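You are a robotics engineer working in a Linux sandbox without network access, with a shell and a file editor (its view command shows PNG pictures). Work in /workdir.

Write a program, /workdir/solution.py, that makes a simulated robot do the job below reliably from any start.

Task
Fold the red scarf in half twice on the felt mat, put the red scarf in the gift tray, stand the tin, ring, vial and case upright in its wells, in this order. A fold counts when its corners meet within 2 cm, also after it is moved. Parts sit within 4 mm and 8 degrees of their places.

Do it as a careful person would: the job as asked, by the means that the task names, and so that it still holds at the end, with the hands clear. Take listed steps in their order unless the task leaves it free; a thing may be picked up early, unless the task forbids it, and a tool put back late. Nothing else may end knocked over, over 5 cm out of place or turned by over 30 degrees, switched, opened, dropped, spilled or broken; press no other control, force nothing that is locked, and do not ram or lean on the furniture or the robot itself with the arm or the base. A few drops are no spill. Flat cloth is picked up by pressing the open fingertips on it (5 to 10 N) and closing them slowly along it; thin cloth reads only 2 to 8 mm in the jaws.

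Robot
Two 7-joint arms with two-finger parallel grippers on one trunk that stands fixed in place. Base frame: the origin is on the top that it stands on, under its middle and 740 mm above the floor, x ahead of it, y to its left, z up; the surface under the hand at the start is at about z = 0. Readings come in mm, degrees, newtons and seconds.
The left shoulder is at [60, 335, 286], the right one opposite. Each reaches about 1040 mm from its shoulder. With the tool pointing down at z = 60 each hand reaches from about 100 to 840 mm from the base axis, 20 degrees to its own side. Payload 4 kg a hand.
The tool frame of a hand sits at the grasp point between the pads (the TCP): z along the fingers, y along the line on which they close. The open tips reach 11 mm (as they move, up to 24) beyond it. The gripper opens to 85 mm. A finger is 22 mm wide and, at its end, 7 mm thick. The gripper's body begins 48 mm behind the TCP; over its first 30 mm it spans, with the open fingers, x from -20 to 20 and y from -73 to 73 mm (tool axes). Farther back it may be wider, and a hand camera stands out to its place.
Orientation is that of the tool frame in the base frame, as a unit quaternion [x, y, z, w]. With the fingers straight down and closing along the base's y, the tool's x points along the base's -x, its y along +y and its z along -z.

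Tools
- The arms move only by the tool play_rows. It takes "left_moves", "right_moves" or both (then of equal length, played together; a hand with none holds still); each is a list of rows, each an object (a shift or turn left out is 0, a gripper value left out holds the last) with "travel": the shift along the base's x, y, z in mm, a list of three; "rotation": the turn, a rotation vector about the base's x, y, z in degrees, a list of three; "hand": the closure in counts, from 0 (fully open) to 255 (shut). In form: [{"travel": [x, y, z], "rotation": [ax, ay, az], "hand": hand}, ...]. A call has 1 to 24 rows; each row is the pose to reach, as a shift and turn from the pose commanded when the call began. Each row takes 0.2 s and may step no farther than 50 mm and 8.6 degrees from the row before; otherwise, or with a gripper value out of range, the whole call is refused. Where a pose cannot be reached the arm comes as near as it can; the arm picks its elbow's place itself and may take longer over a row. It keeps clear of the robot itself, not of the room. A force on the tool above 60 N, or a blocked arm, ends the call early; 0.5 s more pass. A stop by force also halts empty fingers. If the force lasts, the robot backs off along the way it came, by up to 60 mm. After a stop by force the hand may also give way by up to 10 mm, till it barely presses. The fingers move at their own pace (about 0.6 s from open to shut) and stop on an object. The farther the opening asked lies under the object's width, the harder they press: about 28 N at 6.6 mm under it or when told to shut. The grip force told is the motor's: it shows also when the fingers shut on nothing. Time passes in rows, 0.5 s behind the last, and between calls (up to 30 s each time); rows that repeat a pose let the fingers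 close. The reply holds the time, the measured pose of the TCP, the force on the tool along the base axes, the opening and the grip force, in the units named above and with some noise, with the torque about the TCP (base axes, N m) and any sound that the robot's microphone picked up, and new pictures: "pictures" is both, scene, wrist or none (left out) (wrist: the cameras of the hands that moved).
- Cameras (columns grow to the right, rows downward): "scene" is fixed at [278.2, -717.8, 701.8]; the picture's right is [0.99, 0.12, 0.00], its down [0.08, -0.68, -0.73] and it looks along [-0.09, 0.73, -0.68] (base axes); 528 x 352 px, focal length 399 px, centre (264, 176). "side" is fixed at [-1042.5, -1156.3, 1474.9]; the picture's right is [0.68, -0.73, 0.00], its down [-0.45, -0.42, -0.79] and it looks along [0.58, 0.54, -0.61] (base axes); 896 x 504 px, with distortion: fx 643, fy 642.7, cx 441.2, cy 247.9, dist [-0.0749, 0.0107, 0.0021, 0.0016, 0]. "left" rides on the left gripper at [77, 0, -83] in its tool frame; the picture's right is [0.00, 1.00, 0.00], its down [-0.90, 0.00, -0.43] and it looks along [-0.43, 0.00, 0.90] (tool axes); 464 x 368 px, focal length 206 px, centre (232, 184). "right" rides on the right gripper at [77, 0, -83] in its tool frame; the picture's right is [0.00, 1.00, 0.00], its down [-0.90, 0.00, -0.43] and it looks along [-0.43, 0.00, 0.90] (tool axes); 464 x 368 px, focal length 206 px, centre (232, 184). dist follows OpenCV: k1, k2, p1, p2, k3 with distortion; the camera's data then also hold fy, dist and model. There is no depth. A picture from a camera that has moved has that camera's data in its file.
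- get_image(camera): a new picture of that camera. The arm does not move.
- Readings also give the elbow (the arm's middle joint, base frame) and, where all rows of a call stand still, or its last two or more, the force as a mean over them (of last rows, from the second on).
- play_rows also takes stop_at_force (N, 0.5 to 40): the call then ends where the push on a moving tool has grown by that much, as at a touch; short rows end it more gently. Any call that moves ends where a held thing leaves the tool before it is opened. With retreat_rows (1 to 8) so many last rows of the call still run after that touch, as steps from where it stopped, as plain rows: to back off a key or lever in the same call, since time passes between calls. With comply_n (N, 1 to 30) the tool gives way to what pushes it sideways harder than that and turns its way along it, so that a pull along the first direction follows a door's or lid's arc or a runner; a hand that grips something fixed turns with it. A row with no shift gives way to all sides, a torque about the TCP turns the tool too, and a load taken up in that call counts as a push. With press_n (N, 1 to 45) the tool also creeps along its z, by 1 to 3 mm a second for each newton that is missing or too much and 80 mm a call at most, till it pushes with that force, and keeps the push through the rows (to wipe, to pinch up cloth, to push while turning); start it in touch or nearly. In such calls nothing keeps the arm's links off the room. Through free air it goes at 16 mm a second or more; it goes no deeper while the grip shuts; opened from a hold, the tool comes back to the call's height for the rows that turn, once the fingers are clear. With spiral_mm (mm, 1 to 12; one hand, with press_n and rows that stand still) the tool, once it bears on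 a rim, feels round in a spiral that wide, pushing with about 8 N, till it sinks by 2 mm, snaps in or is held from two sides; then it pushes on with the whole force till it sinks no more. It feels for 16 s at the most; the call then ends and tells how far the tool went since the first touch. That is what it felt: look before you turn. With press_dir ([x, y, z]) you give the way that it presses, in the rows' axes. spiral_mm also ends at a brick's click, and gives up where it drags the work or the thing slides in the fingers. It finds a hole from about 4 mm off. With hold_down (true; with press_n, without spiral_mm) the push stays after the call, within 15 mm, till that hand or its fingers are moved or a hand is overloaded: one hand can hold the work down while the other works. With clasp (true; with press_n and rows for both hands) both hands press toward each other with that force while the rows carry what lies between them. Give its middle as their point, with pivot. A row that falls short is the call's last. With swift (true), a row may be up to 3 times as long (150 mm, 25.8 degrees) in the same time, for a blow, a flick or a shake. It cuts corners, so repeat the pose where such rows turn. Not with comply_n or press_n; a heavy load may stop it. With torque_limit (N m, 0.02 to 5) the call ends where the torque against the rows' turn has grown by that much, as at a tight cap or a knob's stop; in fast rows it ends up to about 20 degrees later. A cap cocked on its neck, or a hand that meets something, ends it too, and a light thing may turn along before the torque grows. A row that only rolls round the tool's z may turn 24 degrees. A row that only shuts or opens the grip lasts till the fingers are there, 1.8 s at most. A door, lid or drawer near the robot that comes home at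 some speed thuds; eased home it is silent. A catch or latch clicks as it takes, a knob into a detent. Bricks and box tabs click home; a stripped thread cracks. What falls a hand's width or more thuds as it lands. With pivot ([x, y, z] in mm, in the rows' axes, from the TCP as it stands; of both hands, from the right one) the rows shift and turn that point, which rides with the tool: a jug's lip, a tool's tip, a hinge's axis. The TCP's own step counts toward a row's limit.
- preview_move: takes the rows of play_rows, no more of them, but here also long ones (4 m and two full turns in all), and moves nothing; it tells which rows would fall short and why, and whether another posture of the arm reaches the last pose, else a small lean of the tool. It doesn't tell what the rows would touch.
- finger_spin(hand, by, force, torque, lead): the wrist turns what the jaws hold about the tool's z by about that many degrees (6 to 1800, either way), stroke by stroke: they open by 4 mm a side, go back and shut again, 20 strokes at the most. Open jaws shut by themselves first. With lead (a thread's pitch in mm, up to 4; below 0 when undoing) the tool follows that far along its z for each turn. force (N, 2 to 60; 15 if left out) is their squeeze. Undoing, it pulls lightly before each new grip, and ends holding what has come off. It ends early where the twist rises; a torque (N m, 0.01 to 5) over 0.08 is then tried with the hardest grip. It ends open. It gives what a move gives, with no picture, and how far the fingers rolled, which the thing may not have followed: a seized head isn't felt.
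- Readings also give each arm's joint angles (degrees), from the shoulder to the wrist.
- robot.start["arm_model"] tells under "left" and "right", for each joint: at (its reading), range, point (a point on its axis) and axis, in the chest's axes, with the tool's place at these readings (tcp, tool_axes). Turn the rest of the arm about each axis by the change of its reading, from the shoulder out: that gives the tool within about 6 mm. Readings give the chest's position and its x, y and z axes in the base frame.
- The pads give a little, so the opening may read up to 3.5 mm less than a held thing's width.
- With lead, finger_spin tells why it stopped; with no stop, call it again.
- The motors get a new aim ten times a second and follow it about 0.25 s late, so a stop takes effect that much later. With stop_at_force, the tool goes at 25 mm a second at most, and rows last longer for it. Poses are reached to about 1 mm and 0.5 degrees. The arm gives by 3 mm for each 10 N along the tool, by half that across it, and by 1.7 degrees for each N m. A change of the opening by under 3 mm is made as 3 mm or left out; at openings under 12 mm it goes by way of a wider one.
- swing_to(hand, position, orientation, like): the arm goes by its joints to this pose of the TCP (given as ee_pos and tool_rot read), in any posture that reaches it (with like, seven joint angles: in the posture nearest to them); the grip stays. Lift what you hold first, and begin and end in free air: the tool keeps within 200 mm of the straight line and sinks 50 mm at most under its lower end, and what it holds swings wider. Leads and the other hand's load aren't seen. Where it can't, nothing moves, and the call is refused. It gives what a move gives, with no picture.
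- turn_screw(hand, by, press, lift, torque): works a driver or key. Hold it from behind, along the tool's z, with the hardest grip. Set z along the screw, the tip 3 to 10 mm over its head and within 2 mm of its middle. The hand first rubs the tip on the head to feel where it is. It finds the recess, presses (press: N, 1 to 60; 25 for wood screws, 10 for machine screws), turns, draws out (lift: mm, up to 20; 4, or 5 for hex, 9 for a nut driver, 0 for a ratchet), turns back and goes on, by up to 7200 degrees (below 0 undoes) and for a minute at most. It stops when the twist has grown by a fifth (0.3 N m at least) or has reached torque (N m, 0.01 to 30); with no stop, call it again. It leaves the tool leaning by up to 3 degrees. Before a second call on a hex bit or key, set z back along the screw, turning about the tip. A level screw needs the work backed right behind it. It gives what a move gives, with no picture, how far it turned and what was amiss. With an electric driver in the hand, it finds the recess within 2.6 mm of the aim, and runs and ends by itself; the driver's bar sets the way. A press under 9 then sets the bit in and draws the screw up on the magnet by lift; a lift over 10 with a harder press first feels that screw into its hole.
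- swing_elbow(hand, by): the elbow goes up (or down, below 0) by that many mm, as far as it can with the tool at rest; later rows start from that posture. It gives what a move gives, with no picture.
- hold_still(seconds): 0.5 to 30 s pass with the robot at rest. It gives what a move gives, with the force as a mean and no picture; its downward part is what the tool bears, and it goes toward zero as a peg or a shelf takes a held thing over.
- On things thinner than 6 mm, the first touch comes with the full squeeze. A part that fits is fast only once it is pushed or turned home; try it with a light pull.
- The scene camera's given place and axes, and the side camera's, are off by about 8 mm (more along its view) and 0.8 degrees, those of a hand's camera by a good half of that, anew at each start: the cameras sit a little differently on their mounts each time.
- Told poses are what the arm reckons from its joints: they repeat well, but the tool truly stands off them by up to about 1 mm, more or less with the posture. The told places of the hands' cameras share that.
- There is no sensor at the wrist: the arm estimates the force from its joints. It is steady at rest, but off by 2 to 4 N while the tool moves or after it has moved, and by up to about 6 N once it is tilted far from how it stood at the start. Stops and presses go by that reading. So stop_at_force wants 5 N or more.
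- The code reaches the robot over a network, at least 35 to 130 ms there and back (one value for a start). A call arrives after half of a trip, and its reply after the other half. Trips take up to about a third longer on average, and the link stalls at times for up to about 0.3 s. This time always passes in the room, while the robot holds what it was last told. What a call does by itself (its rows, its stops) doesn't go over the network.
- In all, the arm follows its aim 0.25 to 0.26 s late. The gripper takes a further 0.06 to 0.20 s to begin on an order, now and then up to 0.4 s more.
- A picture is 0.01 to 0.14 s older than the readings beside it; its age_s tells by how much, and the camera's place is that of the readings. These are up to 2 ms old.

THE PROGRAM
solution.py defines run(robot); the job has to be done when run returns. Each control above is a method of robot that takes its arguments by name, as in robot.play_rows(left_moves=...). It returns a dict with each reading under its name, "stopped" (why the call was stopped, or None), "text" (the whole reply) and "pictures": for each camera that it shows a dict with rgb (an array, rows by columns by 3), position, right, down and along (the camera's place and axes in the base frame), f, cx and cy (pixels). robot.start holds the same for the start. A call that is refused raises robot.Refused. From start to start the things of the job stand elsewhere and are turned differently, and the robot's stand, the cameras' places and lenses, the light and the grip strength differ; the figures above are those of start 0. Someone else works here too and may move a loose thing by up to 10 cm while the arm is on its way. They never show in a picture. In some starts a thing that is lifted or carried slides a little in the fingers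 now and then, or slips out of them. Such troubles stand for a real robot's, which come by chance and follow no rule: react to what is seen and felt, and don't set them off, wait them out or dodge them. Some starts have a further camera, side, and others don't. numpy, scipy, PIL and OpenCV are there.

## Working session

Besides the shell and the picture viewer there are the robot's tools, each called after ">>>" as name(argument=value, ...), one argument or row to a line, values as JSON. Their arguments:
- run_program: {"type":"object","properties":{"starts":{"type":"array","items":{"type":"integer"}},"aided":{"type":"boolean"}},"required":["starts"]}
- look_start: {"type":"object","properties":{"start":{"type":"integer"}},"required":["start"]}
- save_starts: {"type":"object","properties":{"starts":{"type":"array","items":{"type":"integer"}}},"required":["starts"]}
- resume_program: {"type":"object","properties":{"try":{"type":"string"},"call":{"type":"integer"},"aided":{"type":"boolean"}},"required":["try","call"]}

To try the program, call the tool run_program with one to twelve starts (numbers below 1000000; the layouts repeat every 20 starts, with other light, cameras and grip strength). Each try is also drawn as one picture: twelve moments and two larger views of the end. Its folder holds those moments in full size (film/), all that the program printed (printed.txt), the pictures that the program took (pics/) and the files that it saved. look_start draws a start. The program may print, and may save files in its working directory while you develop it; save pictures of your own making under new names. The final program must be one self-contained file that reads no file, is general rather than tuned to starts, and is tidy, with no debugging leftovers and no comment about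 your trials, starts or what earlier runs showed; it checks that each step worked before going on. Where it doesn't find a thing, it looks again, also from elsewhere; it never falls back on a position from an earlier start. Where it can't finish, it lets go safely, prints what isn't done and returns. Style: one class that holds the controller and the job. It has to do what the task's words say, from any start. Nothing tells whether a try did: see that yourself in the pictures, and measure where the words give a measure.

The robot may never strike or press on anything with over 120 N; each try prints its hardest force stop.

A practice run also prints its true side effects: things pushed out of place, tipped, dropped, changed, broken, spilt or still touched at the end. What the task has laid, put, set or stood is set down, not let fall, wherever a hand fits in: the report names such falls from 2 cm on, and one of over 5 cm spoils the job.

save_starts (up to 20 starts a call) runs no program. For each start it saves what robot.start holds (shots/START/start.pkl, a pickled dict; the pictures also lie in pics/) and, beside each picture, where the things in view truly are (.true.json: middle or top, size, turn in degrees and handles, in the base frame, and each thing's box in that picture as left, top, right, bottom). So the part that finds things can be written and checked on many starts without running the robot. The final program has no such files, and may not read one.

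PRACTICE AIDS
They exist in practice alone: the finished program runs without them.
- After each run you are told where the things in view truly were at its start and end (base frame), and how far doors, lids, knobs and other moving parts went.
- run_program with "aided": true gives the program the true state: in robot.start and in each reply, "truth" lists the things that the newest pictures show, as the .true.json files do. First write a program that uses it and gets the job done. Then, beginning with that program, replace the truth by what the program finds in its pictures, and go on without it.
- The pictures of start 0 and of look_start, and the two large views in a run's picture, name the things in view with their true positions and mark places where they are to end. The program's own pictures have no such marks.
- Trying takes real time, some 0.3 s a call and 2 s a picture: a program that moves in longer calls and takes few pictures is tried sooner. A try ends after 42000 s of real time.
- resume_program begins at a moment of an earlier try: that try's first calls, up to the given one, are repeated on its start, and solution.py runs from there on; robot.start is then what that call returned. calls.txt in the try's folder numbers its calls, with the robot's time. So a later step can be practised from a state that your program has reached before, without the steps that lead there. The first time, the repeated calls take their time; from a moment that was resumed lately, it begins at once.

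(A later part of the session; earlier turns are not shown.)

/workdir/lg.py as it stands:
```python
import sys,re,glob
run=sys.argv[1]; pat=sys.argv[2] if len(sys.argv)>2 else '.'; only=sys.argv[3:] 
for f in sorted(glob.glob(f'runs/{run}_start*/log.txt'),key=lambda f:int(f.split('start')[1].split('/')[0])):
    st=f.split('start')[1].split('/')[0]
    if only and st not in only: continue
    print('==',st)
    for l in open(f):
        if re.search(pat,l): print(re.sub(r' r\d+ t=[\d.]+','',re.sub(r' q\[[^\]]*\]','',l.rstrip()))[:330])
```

```bash
cd /workdir && cat dev/p0_head.py dev/p1_motion.py dev/wrap.py dev/exp21.py
```

```text
"""Fold the red scarf twice, lay it in the gift tray and stand four parts in the tray's wells.

Lengths are in mm, angles in degrees, forces in newtons, all in the base frame unless said otherwise.
A hand's yaw is 0 with its camera toward -x and its jaws closing along y; its tilt leans it toward its camera.
The pose of a thing is (x, y, z of its foot, roll, pitch, yaw).
"""
import cv2
import numpy as np
from scipy.ndimage import map_coordinates, maximum_filter
from scipy.optimize import least_squares
from scipy.spatial.transform import Rotation as Rot

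SIDES = {"left": 1, "right": -1}
UP = np.array([0.0, 0.0, 1.0])
DOWN = Rot.from_quat([0, 1, 0, 0])
WRIST = 309.0                   # from the TCP back to the wrist's centre
NEAR, FAR = 258.0, 712.0        # distances of the wrist from the shoulder at which the arm works well

SCARF, MAT = 360.0, 3.5         # side of the scarf, height at which it lies
PINCH, HALF = 164.5, 162.0      # from the scarf's middle to each hand when it pinches, and when it carries
FLIP = (    # the second fold's arc about the middle of the first crease: bearing, elevation, radius, roll of the hand
    (89, 15, 163, 1), (85, 27, 163, 4), (76, 38, 165, 12), (62, 44, 167, 24), (42, 45, 172, 39), (20, 44, 180, 49),
    (0, 43, 187, 52), (-17, 42, 191, 42), (-32, 38, 194, 34), (-45, 34, 195, 24), (-55, 28, 194, 17),
    (-64, 22, 188, 12), (-73, 17, 177, 8), (-90, 7, 163, 0))
LEAD = 25.0                     # the hand turns this far ahead of that arc, so that the inner layer comes along
SPAN, BIAS = 32.0, 5.0          # opening of the jaws for that pinch, and their turn against the edge
HANG = 200.0                    # height of the fingertips when the folded scarf hangs from them
LAY = ((83, 185, 0), (76, 150, 0), (38, 111, -5), (-16, 52, -12), (-40, 15, -15))     # across the bay: run, height, roll
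INSERT_TOP, WELL_FLOOR = 16.0, 8.0
BAY = 147.0                     # from the row of wells to the middle of the tray's free bay
PARTS = {                       # width, height, place of the well along the row; in the order of the task
    "tin": (50.0, 25.0, 74.0),
    "ring": (32.0, 26.0, 16.5),
    "vial": (23.0, 42.0, -27.5),
    "case": (44.0, 29.0, -77.0),
}
OPEN_BY = 16.0                  # the jaws come down this much wider than the part
HOVERS = (110.0, 55.0)          # heights over the grasp from which a part is looked at
CARRY = 44.0                    # least height of a carried part's foot

# Pictures are read in three tones: log brightness, log red over green and log blue over green.
LIGHT, RED, BLUE = np.eye(3)
FELT = 0.11 * RED - 0.07 * BLUE         # the mat's colour, to which all pictures are balanced
CUES = {    # the tone in which a part stands out, that patch's size and height, and its ranges of red and blue
    "tin": (RED + BLUE, 20.0, 25.0, (0.04, 0.65), (-0.14, 0.22)),
    "ring": (-LIGHT, 9.0, 26.0, (0.11, 1.2), (-1.3, -0.08)),
    "vial": (-RED - 0.5 * BLUE, 8.0, 24.0, (-1.0, 0.15), (-1.5, -0.2)),
    "case": (BLUE - RED, 24.0, 22.0, (-0.8, -0.04), (0.15, 1.2)),
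}
LIKELY = 0.42                   # share of a part's edges that must show from afar, to go and look closer
SURE = {"tin": 0.45, "ring": 0.7, "vial": 0.48, "case": 0.62}       # the share that must show from close by
HIGH = {"tin": 3.2, "ring": 6.5, "vial": 4.0, "case": 3.2}          # a part that seems this high sits on the well's rim


class Job:
    """Controller and job. A step that cannot be done raises RuntimeError, which work() reports."""

    def __init__(self, robot):
        self.robot = robot
        self.now = robot.start
        self.model = {s: {k: np.array(v, float) for k, v in robot.start["arm_model"][s].items()} for s in SIDES}
        self.chest = np.array(robot.start["chest position"], float)
        self.chest_axes = np.array(robot.start["chest axes"], float).T
        self.shoulder = {s: self.chest + self.chest_axes @ (self.model[s]["point"][0] * (1, 1, 0)) for s in SIDES}
        self.mount = {s: np.zeros(6) for s in SIDES}
        self.cast = {}
        self.strength = {}
        self.scarf = {}
        self.insert = None
        self.loose = {}
        self.blocked = {name: [] for name in PARTS}
        self.handled = set()
        self.origin = None
        self.done = []

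    # ------------------------------------------------------------------ readings and kinematics

    def call(self, name, **args):
        self.now = getattr(self.robot, name)(**args)
        return self.now

    def pos(self, side):
        return np.array(self.now[side + "_ee_pos"], float)

    def ori(self, side):
        return Rot.from_quat(self.now[side + "_tool_rot"])

    def width(self, side):
        return float(self.now[side + "_width"])

    @staticmethod
    def tool(yaw, tilt=0.0):
        return Rot.from_euler("z", yaw, degrees=True) * DOWN * Rot.from_euler("y", -tilt, degrees=True)

    @staticmethod
    def counts(width):
        return int(round(np.clip(255 * (1 - width / 85.0), 0, 255)))

    @staticmethod
    def tip(width):
        """How far the fingertips reach beyond the TCP at this opening."""
        return 24.0 - 13.0 * (width / 85.0) ** 2

    def wrist(self, side, pos, rot):
        """The wrist's centre, seen from the shoulder."""
        return pos - WRIST * rot.apply(UP) - self.shoulder[side]

    def strain(self, side, pos, rot):
        """How far the wrist would be outside the room in which the arm works well."""
        reach = self.wrist(side, pos, rot)
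        distance = np.linalg.norm(reach)
        return max(0.0, NEAR - distance, distance - FAR, 190.0 - np.linalg.norm(reach[:2]))

    def leaning(self, side, pos, yaw, toward=None):
        """The pose at pos that leans no more than its reach asks, along the arm or along the bearing given."""
        pos = np.array(pos, float)
        toward = self.bearing(pos - self.shoulder[side]) if toward is None else toward
        hinge = np.r_[self.heading(toward + 90), 0]
        turns = [Rot.from_rotvec(hinge * np.radians(lean)) * self.tool(yaw) for lean in sorted(range(-36, 37), key=abs)]
        return pos, min(turns, key=lambda rot: self.strain(side, pos, rot))

    def within(self, side, point, least, most):
        """The point, shifted along the arm until it lies between these distances from the shoulder."""
        out = point - self.shoulder[side][:2]
        return point + out * (np.clip(np.linalg.norm(out), least, most) / np.linalg.norm(out) - 1)

    def chain(self, side, joints):
        """TCP, tool axes, and a point and the axis of each joint."""
        model = self.model[side]
        turn, shift = self.chest_axes, self.chest
        points, axes = np.empty((7, 3)), np.empty((7, 3))
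        steps = Rot.from_rotvec(model["axis"] * np.radians(joints - model["at"])[:, None]).as_matrix()
        for i in range(7):
            points[i] = turn @ model["point"][i] + shift
            axes[i] = turn @ model["axis"][i]
            turn = turn @ steps[i]
            shift = points[i] - turn @ model["point"][i]
        return turn @ model["tcp"] + shift, turn @ model["tool_axes"].T, points, axes

    def posture(self, side, pos, rot):
        """Joint angles that reach a pose with the elbow up, or None."""
        model, goal = self.model[side], rot.as_matrix()
        low, high = model["range"].T + np.array([[1.5], [-1.5]])
        joints = np.array([self.bearing(self.wrist(side, pos, rot)) * np.sign(model["axis"][0][2]), 25, 0, 100, 0, 55, 0])
        _, facing, _, axes = self.chain(side, joints)
        twist = Rot.from_matrix(goal @ facing.T).as_quat()
        joints[6] = (np.degrees(2 * np.arctan2(twist[:3] @ axes[6], twist[3])) + 180) % 360 - 180
        for step in range(60):
            joints = np.clip(joints, low, high)
            tcp, facing, points, axes = self.chain(side, joints)
            error = np.r_[(pos - tcp) / 300.0, Rot.from_matrix(goal @ facing.T).as_rotvec()]
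            if step > 5 and np.abs(error).max() < 2e-3:
                return joints
            jacobian = np.vstack([np.cross(axes, tcp - points).T / 300.0, axes.T])
            inverse = jacobian.T @ np.linalg.inv(jacobian @ jacobian.T + 2e-3 * np.eye(6))
            upright = -0.3 * np.radians(joints) * (np.arange(7) == 2) * (step < 25)
            change = inverse @ error + upright - inverse @ (jacobian @ upright)
            joints = joints + np.degrees(change * min(1.0, 0.4 / max(np.abs(change).max(), 1e-9)))
        return None

    def stance(self, side, pos, rot):
        """A pose as the wrist's radius and bearing about the shoulder, height, unwrapped yaw and the hand's lean."""
        reach = self.wrist(side, pos, rot)
        _, _, z, w = (DOWN.inv() * rot).as_quat()
        bearing = self.bearing(reach)
        yaw = bearing + (-np.degrees(2 * np.arctan2(z, w)) - bearing) % 360
        lean = np.degrees((self.tool(yaw).inv() * rot).as_rotvec())
        return np.r_[np.linalg.norm(reach[:2]), bearing, pos[2], yaw, lean[:2]]

    def from_stance(self, side, stance):
        radius, bearing, z, yaw = stance[:4]
        rot = self.tool(yaw) * Rot.from_rotvec(np.radians(np.r_[stance[4:], 0]))
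        return np.r_[self.shoulder[side][:2] + radius * self.heading(bearing) + WRIST * rot.apply(UP)[:2], z], rot

    # ------------------------------------------------------------------ moving

    def rows(self, rows, **options):
        return self.call("play_rows", **{side + "_moves": r for side, r in rows.items()}, **options)

    def grip(self, sides, *widths):
        self.rows({side: [{"hand": self.counts(w)} for w in widths] for side in sides})

    def spaced(self, paths, step):
        """Rows of poses through the waypoints of each hand; a waypoint is a position or (position, rotation)."""
        last = {side: (self.pos(side), self.ori(side)) for side in paths}
        rows = []
        for waypoints in zip(*paths.values()):
            goal = {s: w if isinstance(w, tuple) else (w, last[s][1]) for s, w in zip(paths, waypoints)}
            legs = {s: (goal[s][0] - last[s][0], (goal[s][1] * last[s][1].inv()).as_rotvec()) for s in paths}
            count = max(1, *(int(np.ceil(max(np.linalg.norm(shift) / step, np.degrees(np.linalg.norm(turn)) / 8.0)))
                             for shift, turn in legs.values()))
            rows += [{s: (last[s][0] + f * shift, Rot.from_rotvec(f * turn) * last[s][1])
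                      for s, (shift, turn) in legs.items()} for f in np.arange(1, count + 1) / count]
            last = goal
        return rows

    def near(self, side, pos, rot, distance=6.0):
        return (np.linalg.norm(self.pos(side) - pos) < distance
                and np.degrees((rot * self.ori(side).inv()).magnitude()) < distance / 2)

    def follow(self, rows, grip=None, **options):
        """Plays rows of poses; tells whether the hands got through them."""
        hand = {} if grip is None else {"hand": self.counts(grip)}
        while rows:
            batch, rows = rows[:24], rows[24:]
            moves = {}
            for side in batch[0]:
                here, back = self.pos(side), self.ori(side).inv()
                moves[side] = [{"travel": (row[side][0] - here).tolist(),
                                "rotation": np.degrees((row[side][1] * back).as_rotvec()).tolist(), **hand}
                               for row in batch]
            if self.rows(moves, **options)["stopped"] or not all(self.near(s, *p, 8.0) for s, p in batch[-1].items()):
                return False
            rows = rows and self.spaced({side: [row[side] for row in rows] for side in rows[0]}, 49.0)
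        return True

    def move(self, paths, step=45.0, **options):
        return self.follow(self.spaced(paths, step), **options)

    def swing(self, side, pos, rot):
        """Goes by the joints, to an elbow-up posture where there is one."""
        like = self.posture(side, pos, rot)
        try:
            self.call("swing_to", hand=side, position=pos.tolist(), orientation=rot.as_quat().tolist(),
                      **({} if like is None else {"like": like.tolist()}))
        except self.robot.Refused:
            return False
        return self.near(side, pos, rot)

    def orbit(self, side, pos, rot, step=40.0):
        """Poses round the shoulder, the way that keeps the wrist within its reach and its range of turn."""
        start, end = self.stance(side, self.pos(side), self.ori(side)), self.stance(side, pos, rot)
        span = end - start
        length = np.linalg.norm([span[0], np.radians(span[1]) * max(start[0], end[0]), span[2]])
        count = int(max(length / step, np.linalg.norm(span[3:]) / 7.5)) + 1
        return [self.from_stance(side, start + span * (k + 1) / count) for k in range(count)]

    def travel(self, side, pos, rot, **options):
        """Takes an empty hand through free air."""
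        if self.move({side: self.orbit(side, pos, rot)}, step=48.0, **options):
            return True
        self.rise(side, 200.0)
        return (self.swing(side, np.r_[pos[:2], max(pos[2], 160.0)], rot)
                and self.move({side: [(pos, rot)]}, **options))

    def rise(self, side, z, **options):
        if self.pos(side)[2] < z - 3:
            self.move({side: [np.r_[self.pos(side)[:2], z]]}, **options)

    def view_from(self, side, point, z, yaw):
        """A view from a pose in free air, or None where the hand does not get there."""
        if self.travel(side, *self.leaning(side, np.r_[point, z], yaw), grip=85.0):
            return self.look(side)
        return None

    def park(self, side):
        """Takes a hand up and over to its own side of the scarf."""
        sign = SIDES[side]
        aside = sign * max(335.0, sign * self.scarf[side][1] + 200.0)
        if not self.travel(side, *self.leaning(side, [350.0, aside, 360.0], 180.0), grip=85.0):
            raise RuntimeError(f"the {side} hand cannot get out of the way")

"""Logging subclass for practice runs; the truth is only written down, never used."""
import os,time,pickle,sys,traceback,numpy as np
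from PIL import Image
import core
from core import *
_f=open('log.txt','w')
def log(*a): _f.write(' '.join(str(x) for x in a)+'\n'); _f.flush()
import re
START=int((re.findall(r'start(\d+)',os.getcwd()) or [0])[-1])
def ri(v): return str(np.round(np.array(v,float)).astype(int).tolist()).replace(' ','')
def r1(v): return str(np.round(np.array(v,float),1).tolist()).replace(' ','')
NAMES=dict(tin='hair pin tin',ring='wooden scarf ring',vial='glitter vial',case='brooch case')
SKIP={'call','rows','follow','move','press','grip','travel','round_shoulder','swing','rise','view_from','look','carry_cloth','carry','<listcomp>','<dictcomp>','<genexpr>'}
class W(Job):
    n=0
    def __init__(s,robot):
        super().__init__(robot); s.truth={}; s.note(robot.start); s.last={}
    def note(s,o):
        for x in o.get('truth',[]) or []: s.truth[x['name']+('_top' if 'top' in x else '')]=dict(x,n=s.n)
    def tag(s):
        f=sys._getframe(2)
        while f.f_code.co_name in SKIP: f=f.f_back
        return f.f_code.co_name
    def call(s,name,**k):
        t=time.time(); s.n+=1; tag=s.tag()
        try: o=super().call(name,**k)
        except s.robot.Refused as e:
            log(f'[{s.n} {tag} {name}] REFUSED',e); raise
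        line=f"[{s.n} {tag} {name.replace('play_rows','')}] r{time.time()-t:.0f} t={o.get('clock')}"
        for h in SIDES:
            if h+'_moves' in k or k.get('hand')==h: line+=f" {h[0]}{r1(o[h+'_ee_pos'])} F{ri(o[h+'_contact_force'])} w{o[h+'_width']} g{o[h+'_grip_force']:.0f} q{ri(o[h+'_joint angles'])}"
        s.note(o)
        for x in o.get('truth',[]) or []:
            if x['name']=='red scarf': d=f" S{ri(x['own_corners'])} top{x['top_z']:.0f} op{x['lies_open']}"
            elif x['name'] in NAMES.values() or (x['name']=='gift tray' and 'centre' in x): d=f" {x['name'].split()[-1]}{ri(x['centre'])}y{x['yaw']:.0f}t{x['tilt']:.0f}"
            else: continue
            if s.last.get(x['name'])!=d: line+=d; s.last[x['name']]=d
        log(line,*[l for l in o['text'].split('\n') if not l.startswith(('clock','left_','right_','chest','left joints allow','right joints allow','left mean','right mean','picture'))])
        for cam,p in (o.get('pictures') or {}).items():
            f=f'v{s.n:03d}_{tag}_{cam}'; Image.fromarray(np.asarray(p['rgb'],np.uint8)).save(f+'.png')
            pickle.dump({**{a:b for a,b in p.items() if a!='rgb'},'ee':o.get(cam+'_ee_pos'),'rot':o.get(cam+'_tool_rot'),'w':o.get(cam+'_width'),'truth':s.truth,'mount':s.mount.get(cam),'cast':s.cast.get(cam),'insert':s.insert,'done':list(s.done),'handled':set(s.handled)},open(f+'.pkl','wb'))
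        return o
    def corners(s): return np.array(s.truth['red scarf']['own_corners']) if 'red scarf' in s.truth else None
    def spread(s,name,ref=None):
        C=s.corners()
        if C is None: return
        t=s.truth['red scarf']; D=max(np.linalg.norm(C[i]-C[j]) for i in range(4) for j in range(i))
        log('R',name,ri(C[:,:2]-(C[:,:2].mean(0) if ref is None else ref)),'z',ri(C[:,2]),'max',round(D),'top',round(t['top_z']),'op',t['lies_open'])
    def study_scarf(s,side,views):
        super().study_scarf(side,views); log('R scarf',side,r1(s.scarf[side]),'mount',r1(s.mount[side]))
    def ridge(s,h,o):
        r=super().ridge(h,o); log('R ridge',h,round(r,1),s.width(h)); return r
    def pinch(s,spots,*a):
        log('R var',s.strength['left'],s.strength['right']); super().pinch(spots,*a); log('R pinch',[s.width(h) for h in spots],'g',[s.now[h+'_grip_force'] for h in spots])
    def intool(s,name):
        C=s.corners()
        if C is None: return
        T=s.ori('right').inv().apply(C-s.pos('right')); D=max(np.linalg.norm(C[i]-C[j]) for i in range(4) for j in range(i))
        log('R',name,ri(T[:,[0,2]]),'max',round(D),'w',s.width('left'),s.width('right'),'mid',ri(np.array(s.truth['red scarf']['centre'])-(s.pos('left')+s.pos('right'))/2))
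    def open_edge(s,*a):
        r=super().open_edge(*a); s.spread('flip '+ri(r[1]),r[0]); s.c=r[0]; return r
    def red_share(s,*a):
        r=super().red_share(*a); s.spread(f'lifted {r:.2f} w{s.width("left")}',s.c); return r
    def take_corners(s,*a):
        super().take_corners(*a); s.intool('held')
    def release(s,*a):
        s.intool('laid'); super().release(*a)
    def pat(s,*a):
        s.spread('combed'); super().pat(*a)
    def smooth(s,*a):
        s.spread('patted'); super().smooth(*a)
    def report_bay(s,x,y): log('R bay',ri([x.min(),x.max(),y.min()-BAY,y.max()-BAY]))
    def cloth_only(s):
        try:
            s.survey(); O,a=s.fold_once(); s.stow_scarf(s.fold_again(O,a),a)
        except (RuntimeError,s.robot.Refused) as e: s.let_go(); print(e)
    def fold_once(s):
        O,a=super().fold_once(); C=s.corners()
        if C is not None: log('R lay1',ri(C[:,0]-O[0]),'d',ri((C[0]-C[3])[:2]),ri((C[1]-C[2])[:2]))
        return O,a
    def flip_shift(s,far,near,*a):
        r=super().flip_shift(far,near,*a); log('R seen',r1(far),r1(near),'shift',r1(r)); return r
    def stow_scarf(s,*a):
        try: super().stow_scarf(*a)
        finally: s.spread('tray')
    def study_wells(s):
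        v=super().study_wells(); tr=s.truth.get('gift tray'); out=[]
        for name in PARTS:
            t=s.truth.get(NAMES[name])
            if t and tr and name in s.handled: out.append(f"{name}{'+' if name in s.done else '-'}{ri(np.array(t['centre'])-np.r_[tr['centre'][:2]+s.turned([PARTS[name][2],-107],tr['yaw']+90),8+PARTS[name][1]/2])}t{t['tilt']:.0f}")
        log('R wells',r1(s.insert[[0,1,5]]),*out); return v
    def plan(s,name,*a):
        r=super().plan(name,*a); log('R plan',name,ri(a[0][:2]),ri(r)); return r
    def report(s,name,expected,pose,support):
        t=s.truth.get(NAMES[name])
        log('R',sys._getframe(1).f_code.co_name,name,'seen',r1((pose-expected)[:3]) if pose is not None else None,round(support,2),*(['true',r1(np.array(t['centre'])-[0,0,PARTS[name][1]/2]-expected[:3]),'tilt',t['tilt']] if t else []))
    def let_go(s):
        log('R FAIL',traceback.format_exc().strip().split('\n')[-1]); super().let_go()
    def parts_only(s):
        try:
            s.survey(); s.stand_parts()
            s.rise('right',220.)
        except (RuntimeError,s.robot.Refused) as e: s.let_go(); print(e)
from wrap import *
import core
Z=(46,60)[START%2]
core.LAY=((83,185,0),(76,150,0),(38,111,-5),(-5,(Z+104)/2,-13),((-46,-38)[START%2],Z,-20))
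class X(W):
    def shifted(s,point,x,y,z): return point+np.r_[s.turned([x,y],s.insert[5]),z]
    def tips(s,side): return s.pos(side)+s.tip(0)*s.ori(side).apply(UP)
    def release(s,square):
        s.intool('laid'); log('R roll',Z,[ri(s.ori(h).apply(UP)*57) for h in SIDES])
        held=s.tips('right')*(1,1,0); start={h:s.pos(h) for h in SIDES}
        s.grip(SIDES,14,30)
        s.move({h:[s.shifted(start[h],x,0,z) for x,z in ((-20,5),(-25,30),(0,70))] for h in SIDES},step=12.)
        s.spread('opened'); s.park('left')
        bay=s.insert[:2]+s.turned([0,BAY],s.insert[5])
        s.view_from('right',s.within('right',bay,260,640),180.,180.)
        held=np.r_[bay+s.turned([-42,0],s.insert[5]),0]*(1,0,0)+held*(0,1,0)+[0,-6,0]
        stroke=[s.shifted(held,*p) for p in ((12,0,55),(5,-5,40),(-23,-14,9),(-23,-14,60))]
        _,rot=s.leaning('right',stroke[2]+s.tip(0)*UP,square)
        s.travel('right',*s.fingertips(stroke[0]+30*UP,rot),grip=0.)
        Job.pat(s,stroke,square); s.spread('patted')
        Job.smooth(s,s.shifted(held,8,-11,10),square)
```

```bash
cd /workdir && cat dev/p4_parts.py && cat cl.sh pl.sh
```

```text
    # ------------------------------------------------------------------ handling the parts

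    def well(self, name):
        return self.insert[:2] + self.turned([PARTS[name][2], 0], self.insert[5])

    def study_wells(self):
        """Measures the insert from two sides and notes which parts stand in their wells. Gives the views."""
        for _ in range(3):
            self.rise("right", 130.0)
            above = self.within("right", self.insert[:2] + self.turned([10, 0], self.insert[5]), 240, 640)
            views = [self.view_from("right", above, 130.0, yaw + self.insert[5]) for yaw in (270, 180)]
            if all(views):
                pose, support = self.fit(views, "insert", self.snap(views[0], "insert", self.insert, 12)[0])
                if support > 0.45:
                    self.insert = pose
                    seated = [name for name in PARTS if name in self.handled and self.seated(name, views)]
                    self.done = [step for step in self.done if step not in PARTS] + seated
                    return views
            self.find_tray()
        raise RuntimeError("the wells cannot be made out")

    def seated(self, name, views):
        """Whether a part stands on the floor of its well."""
        home = np.r_[self.well(name), WELL_FLOOR, 0, 0, self.insert[5]]
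        pose, support = self.fit(views, name, home, free=(0, 1, 2), reaches=(4, 3, 2))
        self.report(name, home, pose, support)
        return support > 0.6 and np.linalg.norm(pose[:2] - home[:2]) < 3.5 and pose[2] < WELL_FLOOR + HIGH[name]

    def report(self, *args):
        pass

    def search(self, name, mistaken):
        """Looks at the table round the tray, from one place after the other, until the part seems to show."""
        def fresh(place):
            return all(np.linalg.norm(place - other) > 25 for other in mistaken)

        self.rise("right", 200.0)
        best = LIKELY
        for offset in ((120, -70), (-60, -110), (260, -110), (60, 90), (-200, -80), (330, 60)):
            point = self.within("right", self.insert[:2] + self.turned(offset, self.insert[5]), 320, 600)
            view = np.linalg.norm(point) > 230 and self.view_from(
                "right", point, 330.0, 180.0 + self.bearing(point - self.shoulder["right"][:2]))
            if not view:
                continue
            for other in PARTS:
                if other not in self.done:
                    pose, support = self.find_part(view, other, 0.0, fresh)
                    if support > (best if other == name else SURE[other] + 0.1):
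                        self.loose[other], best = pose, support if other == name else best
            if best > SURE[name] + 0.1:
                break
        return name in self.loose

    def holding(self, name, foot, yaw, tilt):
        """The pose of the hand that holds a part with its foot here: the fingers leave its lowest 10 mm free."""
        rot = self.tool(yaw, tilt)
        c, s = self.heading(abs(tilt))
        return foot + (10.5 + 11 * s + 8 * c) * UP - (self.tip(PARTS[name][0]) - 8) * rot.apply(UP), rot

    def others(self, name):
        """Place, radius and top of the other parts, as far as they are known."""
        feet = {**self.loose, **{other: np.r_[self.well(other), WELL_FLOOR] for other in PARTS if other in self.done}}
        return [(foot[:2], PARTS[other][0] * (0.7 if other == "case" else 0.5), foot[2] + PARTS[other][1])
                for other, foot in feet.items() if other != name]

    def crowding(self, name, pos, rot):
        """How near the open hand comes to the other parts, the tray and the robot's own posts; 0 when clear."""
        half = PARTS[name][0] / 2 + OPEN_BY / 2 + 4
        balls = np.array([[x, s * half, 14, 5] for x in (-7, 7) for s in (-1, 1)]
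                         + [[0, s * 55, -62, 24] for s in (-1, 1)] + [[84, s * 12, -86, 16] for s in (-1, 1)], float)
        spots = pos + rot.apply(balls[:, :3])
        posts = self.others(name) + [(self.shoulder["right"][:2], 55, 400), (self.chest[:2], 60, 900)]
        gaps = [np.maximum(np.linalg.norm(spots[:, :2] - place, axis=1) - radius, spots[:, 2] - top)
                for place, radius, top in posts]
        x, y = self.turned(spots[:, :2] - self.insert[:2], -self.insert[5]).T
        wall = np.abs(np.maximum(np.abs(x) - 107, np.abs(y - 107) - 148)) - 2
        gaps.append(np.maximum(wall, spots[:, 2] - 30))
        return float(np.clip(10 + balls[:, 3] - np.min(gaps, 0), 0, None).sum())

    def goal(self, name, pose):
        """Where a part goes: into its well, or first back to the table if it has come to rest elsewhere in the tray."""
        return self.origin if pose[2] > 0 else np.r_[self.well(name), WELL_FLOOR]

    def plan(self, name, pose):
        """Yaw at the part, yaw at its goal and the tilt kept between them, so that the part stays upright."""
        def awkward(foot, yaw, tilt):
            pos, rot = self.holding(name, foot, yaw, tilt)
            twist = (yaw - self.bearing(self.wrist("right", pos, rot))) % 360
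            return 10 * (self.strain("right", pos, rot) + max(0, abs(twist - 180) - 160))

        seat, plans = self.goal(name, pose), []
        for tilt in range(0, 37, 3):
            drop = min((self.insert[5] + a for a in (180, 0)), key=lambda yaw: awkward(seat, yaw, tilt))
            for yaw in (pose[5] + np.arange(0, 360, 90) if name == "case" else np.arange(0, 360, 15)):
                if all(abs((yaw - other + 180) % 360 - 180) > 20 for other in self.blocked[name]):
                    cost = (tilt + awkward(seat, drop, tilt) + awkward(pose[:3], yaw, tilt)
                            + 3 * self.crowding(name, *self.holding(name, pose[:3], yaw, tilt))
                            + 6 * abs(self.heading(yaw - self.insert[5])[0]) + 0.01 * abs(yaw % 360 - 200))
                    plans.append((cost, yaw, drop, tilt))
        if not plans:
            raise RuntimeError(f"the hand cannot get at the {name}")
        return min(plans)[1:]

    def approach(self, name):
        """Comes down over a part, look by look, following it if it is moved. Gives the grasp that fits, or None."""
        mistaken, plan, planned, level = [], None, None, 0
        for _ in range(24):
            if name not in self.loose and not self.search(name, mistaken):
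                return None
            pose = self.loose[name]
            if plan is None or np.linalg.norm(pose[:2] - planned[:2]) > 8:
                plan, planned, level = self.plan(name, pose), pose, 0
            yaw, drop, tilt = plan
            yaw += (pose[5] - planned[5] + 45) % 90 - 45
            pos, rot = self.holding(name, pose[:3], yaw, tilt)
            if level == len(HOVERS):
                return pose, yaw, drop, tilt
            self.rise("right", pos[2] + HOVERS[level])
            if not self.travel("right", pos + HOVERS[level] * UP, rot, grip=PARTS[name][0] + OPEN_BY):
                self.blocked[name].append(yaw)
                plan = None
                continue
            seen, support = self.find_part(self.look("right"), name, pose[2],
                                           lambda place: np.linalg.norm(place - pose[:2]) < 130)
            self.report(name, pose, seen, support)
            if support < SURE[name] - 0.15 * (pose[2] > 0):
                if level == 0:
                    mistaken.append(pose[:2])
                del self.loose[name]
                plan, self.blocked[name] = None, []
                continue
            self.loose[name] = seen
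            level += np.linalg.norm(seen[:2] - pose[:2]) < (8 if level == 0 else 2.5)
        return None

    def holds(self, name):
        return abs(self.width("right") - PARTS[name][0] + 1.5) < 3.5 and self.now["right_grip_force"] > 3

    def in_hand(self, name, foot, turn):
        """Measures how far the held part has slid down. Gives its foot in the tool's frame; None if gone or askew."""
        view, rot = self.look("right"), self.ori("right")
        if not self.holds(name):
            return None
        expected = np.r_[self.pos("right") + rot.apply(foot), 0, 0, self.bearing(rot.apply([0, 1, 0])) + turn]
        pose, support = max((self.fit([view], name, expected - [0, 0, slid, 0, 0, 0], free=(2,))
                             for slid in (0, 4, 8, 12)), key=lambda found: found[1])
        self.report(name, expected, pose, support)
        return rot.inv().apply(pose[:3] - self.pos("right")) if support > 0.3 else None

    def set_down(self):
        """Lowers the hand until what it holds, or a finger, bears on something, and lets go."""
        if self.now["right_grip_force"] > 1.5 and self.width("right") > 10:
            self.move({"right": [np.r_[self.pos("right")[:2], 22.0]]}, step=4.0, stop_at_force=6.0)
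        self.grip(["right"], self.width("right") + 7)
        self.move({"right": [self.pos("right") + 30 * UP]}, step=10.0)

    def pick(self, name, pose, yaw, tilt):
        """Grips a part and lifts it. Gives its foot in the tool's frame, or None."""
        width = PARTS[name][0]
        pos, rot = self.holding(name, pose[:3], yaw, tilt)
        self.move({"right": [(pos + (HOVERS[-1] - 4) * UP, rot)]})
        if not self.move({"right": [(pos, rot)]}, step=6.0, stop_at_force=8.0):
            self.blocked[name].append(yaw)
        else:
            self.grip(["right"], width - 1.3 - 112 / self.strength["right"])     # about 18 N: the case is brittle
            if self.holds(name):
                foot = self.ori("right").inv().apply(pose[:3] - self.pos("right")) * (1, 0, 1)
                self.move({"right": [pos + CARRY * UP]}, step=12.0)
                held = self.in_hand(name, foot, 0.0)
                if held is not None and np.linalg.norm(held - foot) < 4:
                    return foot
                self.set_down()
        self.grip(["right"], width + OPEN_BY)
        return None

    def carry(self, name, foot, place, rot):
        """Takes the held part over a place, as low as the things on its way allow. Tells whether it arrives."""
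        way = np.array([pos[:2] for pos, _ in self.orbit("right", np.r_[place, CARRY] - rot.apply(foot), rot, 20.0)])
        tops = [top for at, radius, top in self.others(name)
                if np.linalg.norm(way - at, axis=1).min() < radius + 0.7 * PARTS[name][0] + 20]
        tops += [height for other, (_, height, _) in PARTS.items() if other not in (name, *self.done, *self.loose)]
        goal = np.r_[place, max([CARRY] + [top + 12 for top in tops])] - rot.apply(foot)
        self.rise("right", goal[2])
        return self.move({"right": self.orbit("right", goal, rot, 20.0)}) and self.holds(name)

    def seat(self, name, foot, rot):
        """Sets the part that is held over its well into it, and lets go."""
        def hand(z):
            return np.r_[self.well(name), z] - rot.apply(foot), rot

        self.move({"right": [hand(INSERT_TOP + 20)]}, step=12.0)
        held = self.in_hand(name, foot, 0.0)
        if held is not None and np.linalg.norm(held - foot) > 3:
            foot = held
        if self.holds(name):
            self.move({"right": [hand(INSERT_TOP + 6)]}, step=12.0)
            self.move({"right": [hand(WELL_FLOOR - 1.5)]}, step=2.0, stop_at_force=6.0)
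        if self.holds(name) and self.pos("right")[2] > hand(WELL_FLOOR + 2.5)[0][2]:
            self.rows({"right": [{}] * 3}, press_n=10.0, press_dir=[0, 0, -1], spiral_mm=4.0)
        clear = np.r_[self.turned([0, max(0.0, PARTS[name][0] - 32) / 9], self.insert[5]), 0.5]     # of the tray's wall
        self.rows({"right": [{"hand": self.counts(PARTS[name][0] + 5), "travel": clear.tolist()}] * 3})
        self.move({"right": [self.pos("right") + 36 * UP]}, step=9.0)

    def stand(self, name, views):
        """One try at standing a part in its well."""
        if name in self.handled:
            pose, support = max((self.find_part(view, name, INSERT_TOP - 2, lambda place: True) for view in views),
                                key=lambda found: found[1])
            if support > SURE[name] - 0.15:
                self.loose[name] = pose
        grasp = self.approach(name)
        if grasp is None:
            raise RuntimeError(f"the {name} is not in sight")
        pose, yaw, drop, tilt = grasp
        foot = self.pick(name, pose, yaw, tilt)
        if foot is None:
            return
        goal, rot = self.goal(name, pose), self.tool(drop, tilt)
        self.handled.add(name)
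        self.blocked[name] = []
        del self.loose[name]
        if pose[2] == 0:
            self.origin = pose[:3]
        if self.carry(name, foot, goal[:2], rot) and pose[2] == 0:
            self.seat(name, foot, rot)
        else:
            self.loose[name] = np.r_[(self.pos("right") + self.ori("right").apply(foot))[:2], 0, 0, 0, drop]
            self.set_down()

    def stand_parts(self):
        for _ in range(14):
            views = self.study_wells()
            waiting = [name for name in PARTS if name not in self.done]
            if not waiting:
                return
            self.stand(waiting[0], views)
        raise RuntimeError("the parts do not stay in their wells")

    # ------------------------------------------------------------------ the job

    def let_go(self):
        """Sets down whatever a hand still holds, opens the jaws and lifts the hands."""
        for side in SIDES:
            try:
                if self.now[side + "_grip_force"] > 5 and self.width(side) > 0.25:
                    self.move({side: [np.r_[self.pos(side)[:2], 30.0]]}, step=10.0, stop_at_force=8.0)
                self.grip([side], min(85.0, self.width(side) + 25))
                self.rise(side, 200.0)
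            except self.robot.Refused as refusal:
                print(f"The {side} hand could not be cleared: {refusal}")

    def work(self):
        try:
            self.survey()
            crease, angle = self.fold_once()
            self.done.append("first fold")
            corner = self.fold_again(crease, angle)
            self.done.append("second fold")
            self.stow_scarf(corner, angle)
            self.done.append("scarf in the tray")
            self.stand_parts()
            self.rise("right", 220.0)
            print("The scarf lies folded in the tray and the four parts stand in their wells.")
        except (RuntimeError, self.robot.Refused) as trouble:
            self.let_go()
            missing = [step for step in ("first fold", "second fold", "scarf in the tray", *PARTS)
                       if step not in self.done]
            print(f"Stopped: {trouble}. Not done: {', '.join(missing)}.")


def run(robot):
    Job(robot).work()
python3 lg.py $1 '^R (var|ridge|pinch|lay1|flip|lifted|held|laid|roll|dragged|opened|Kflat|combed|patted|bay|tray|FAIL)' | sed 's/ op 0.*//; s/^R //; s/RuntimeError: //; s/ g \[.*//' | awk '/^==/{printf "\n%s",$2; next} /^(var|pinch|lay1)/{$1=""; printf "%s;",$0; next} /^ridge/{printf " %s%s",substr($2,1,1),$3; next} /^bay/{printf " %s",$0; next} {printf "\n   %s",$0}'; echo
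for f in runs/$1_start*/log.txt; do s=${f#*start}; s=${s%/*}; echo "$s: $(grep -c '^R plan' $f) plans $(grep -c ' search \].* t=' $f) search $(grep -c 'left the tool' $f) slips $(grep -c spiral $f) spiral; $(grep '^R wells' $f | head -1 | cut -d' ' -f3) $(grep '^R wells' $f | tail -1 | cut -d' ' -f3-) $(grep -E 'FAIL|REFUSED' $f | cut -c1-120)"; done
```

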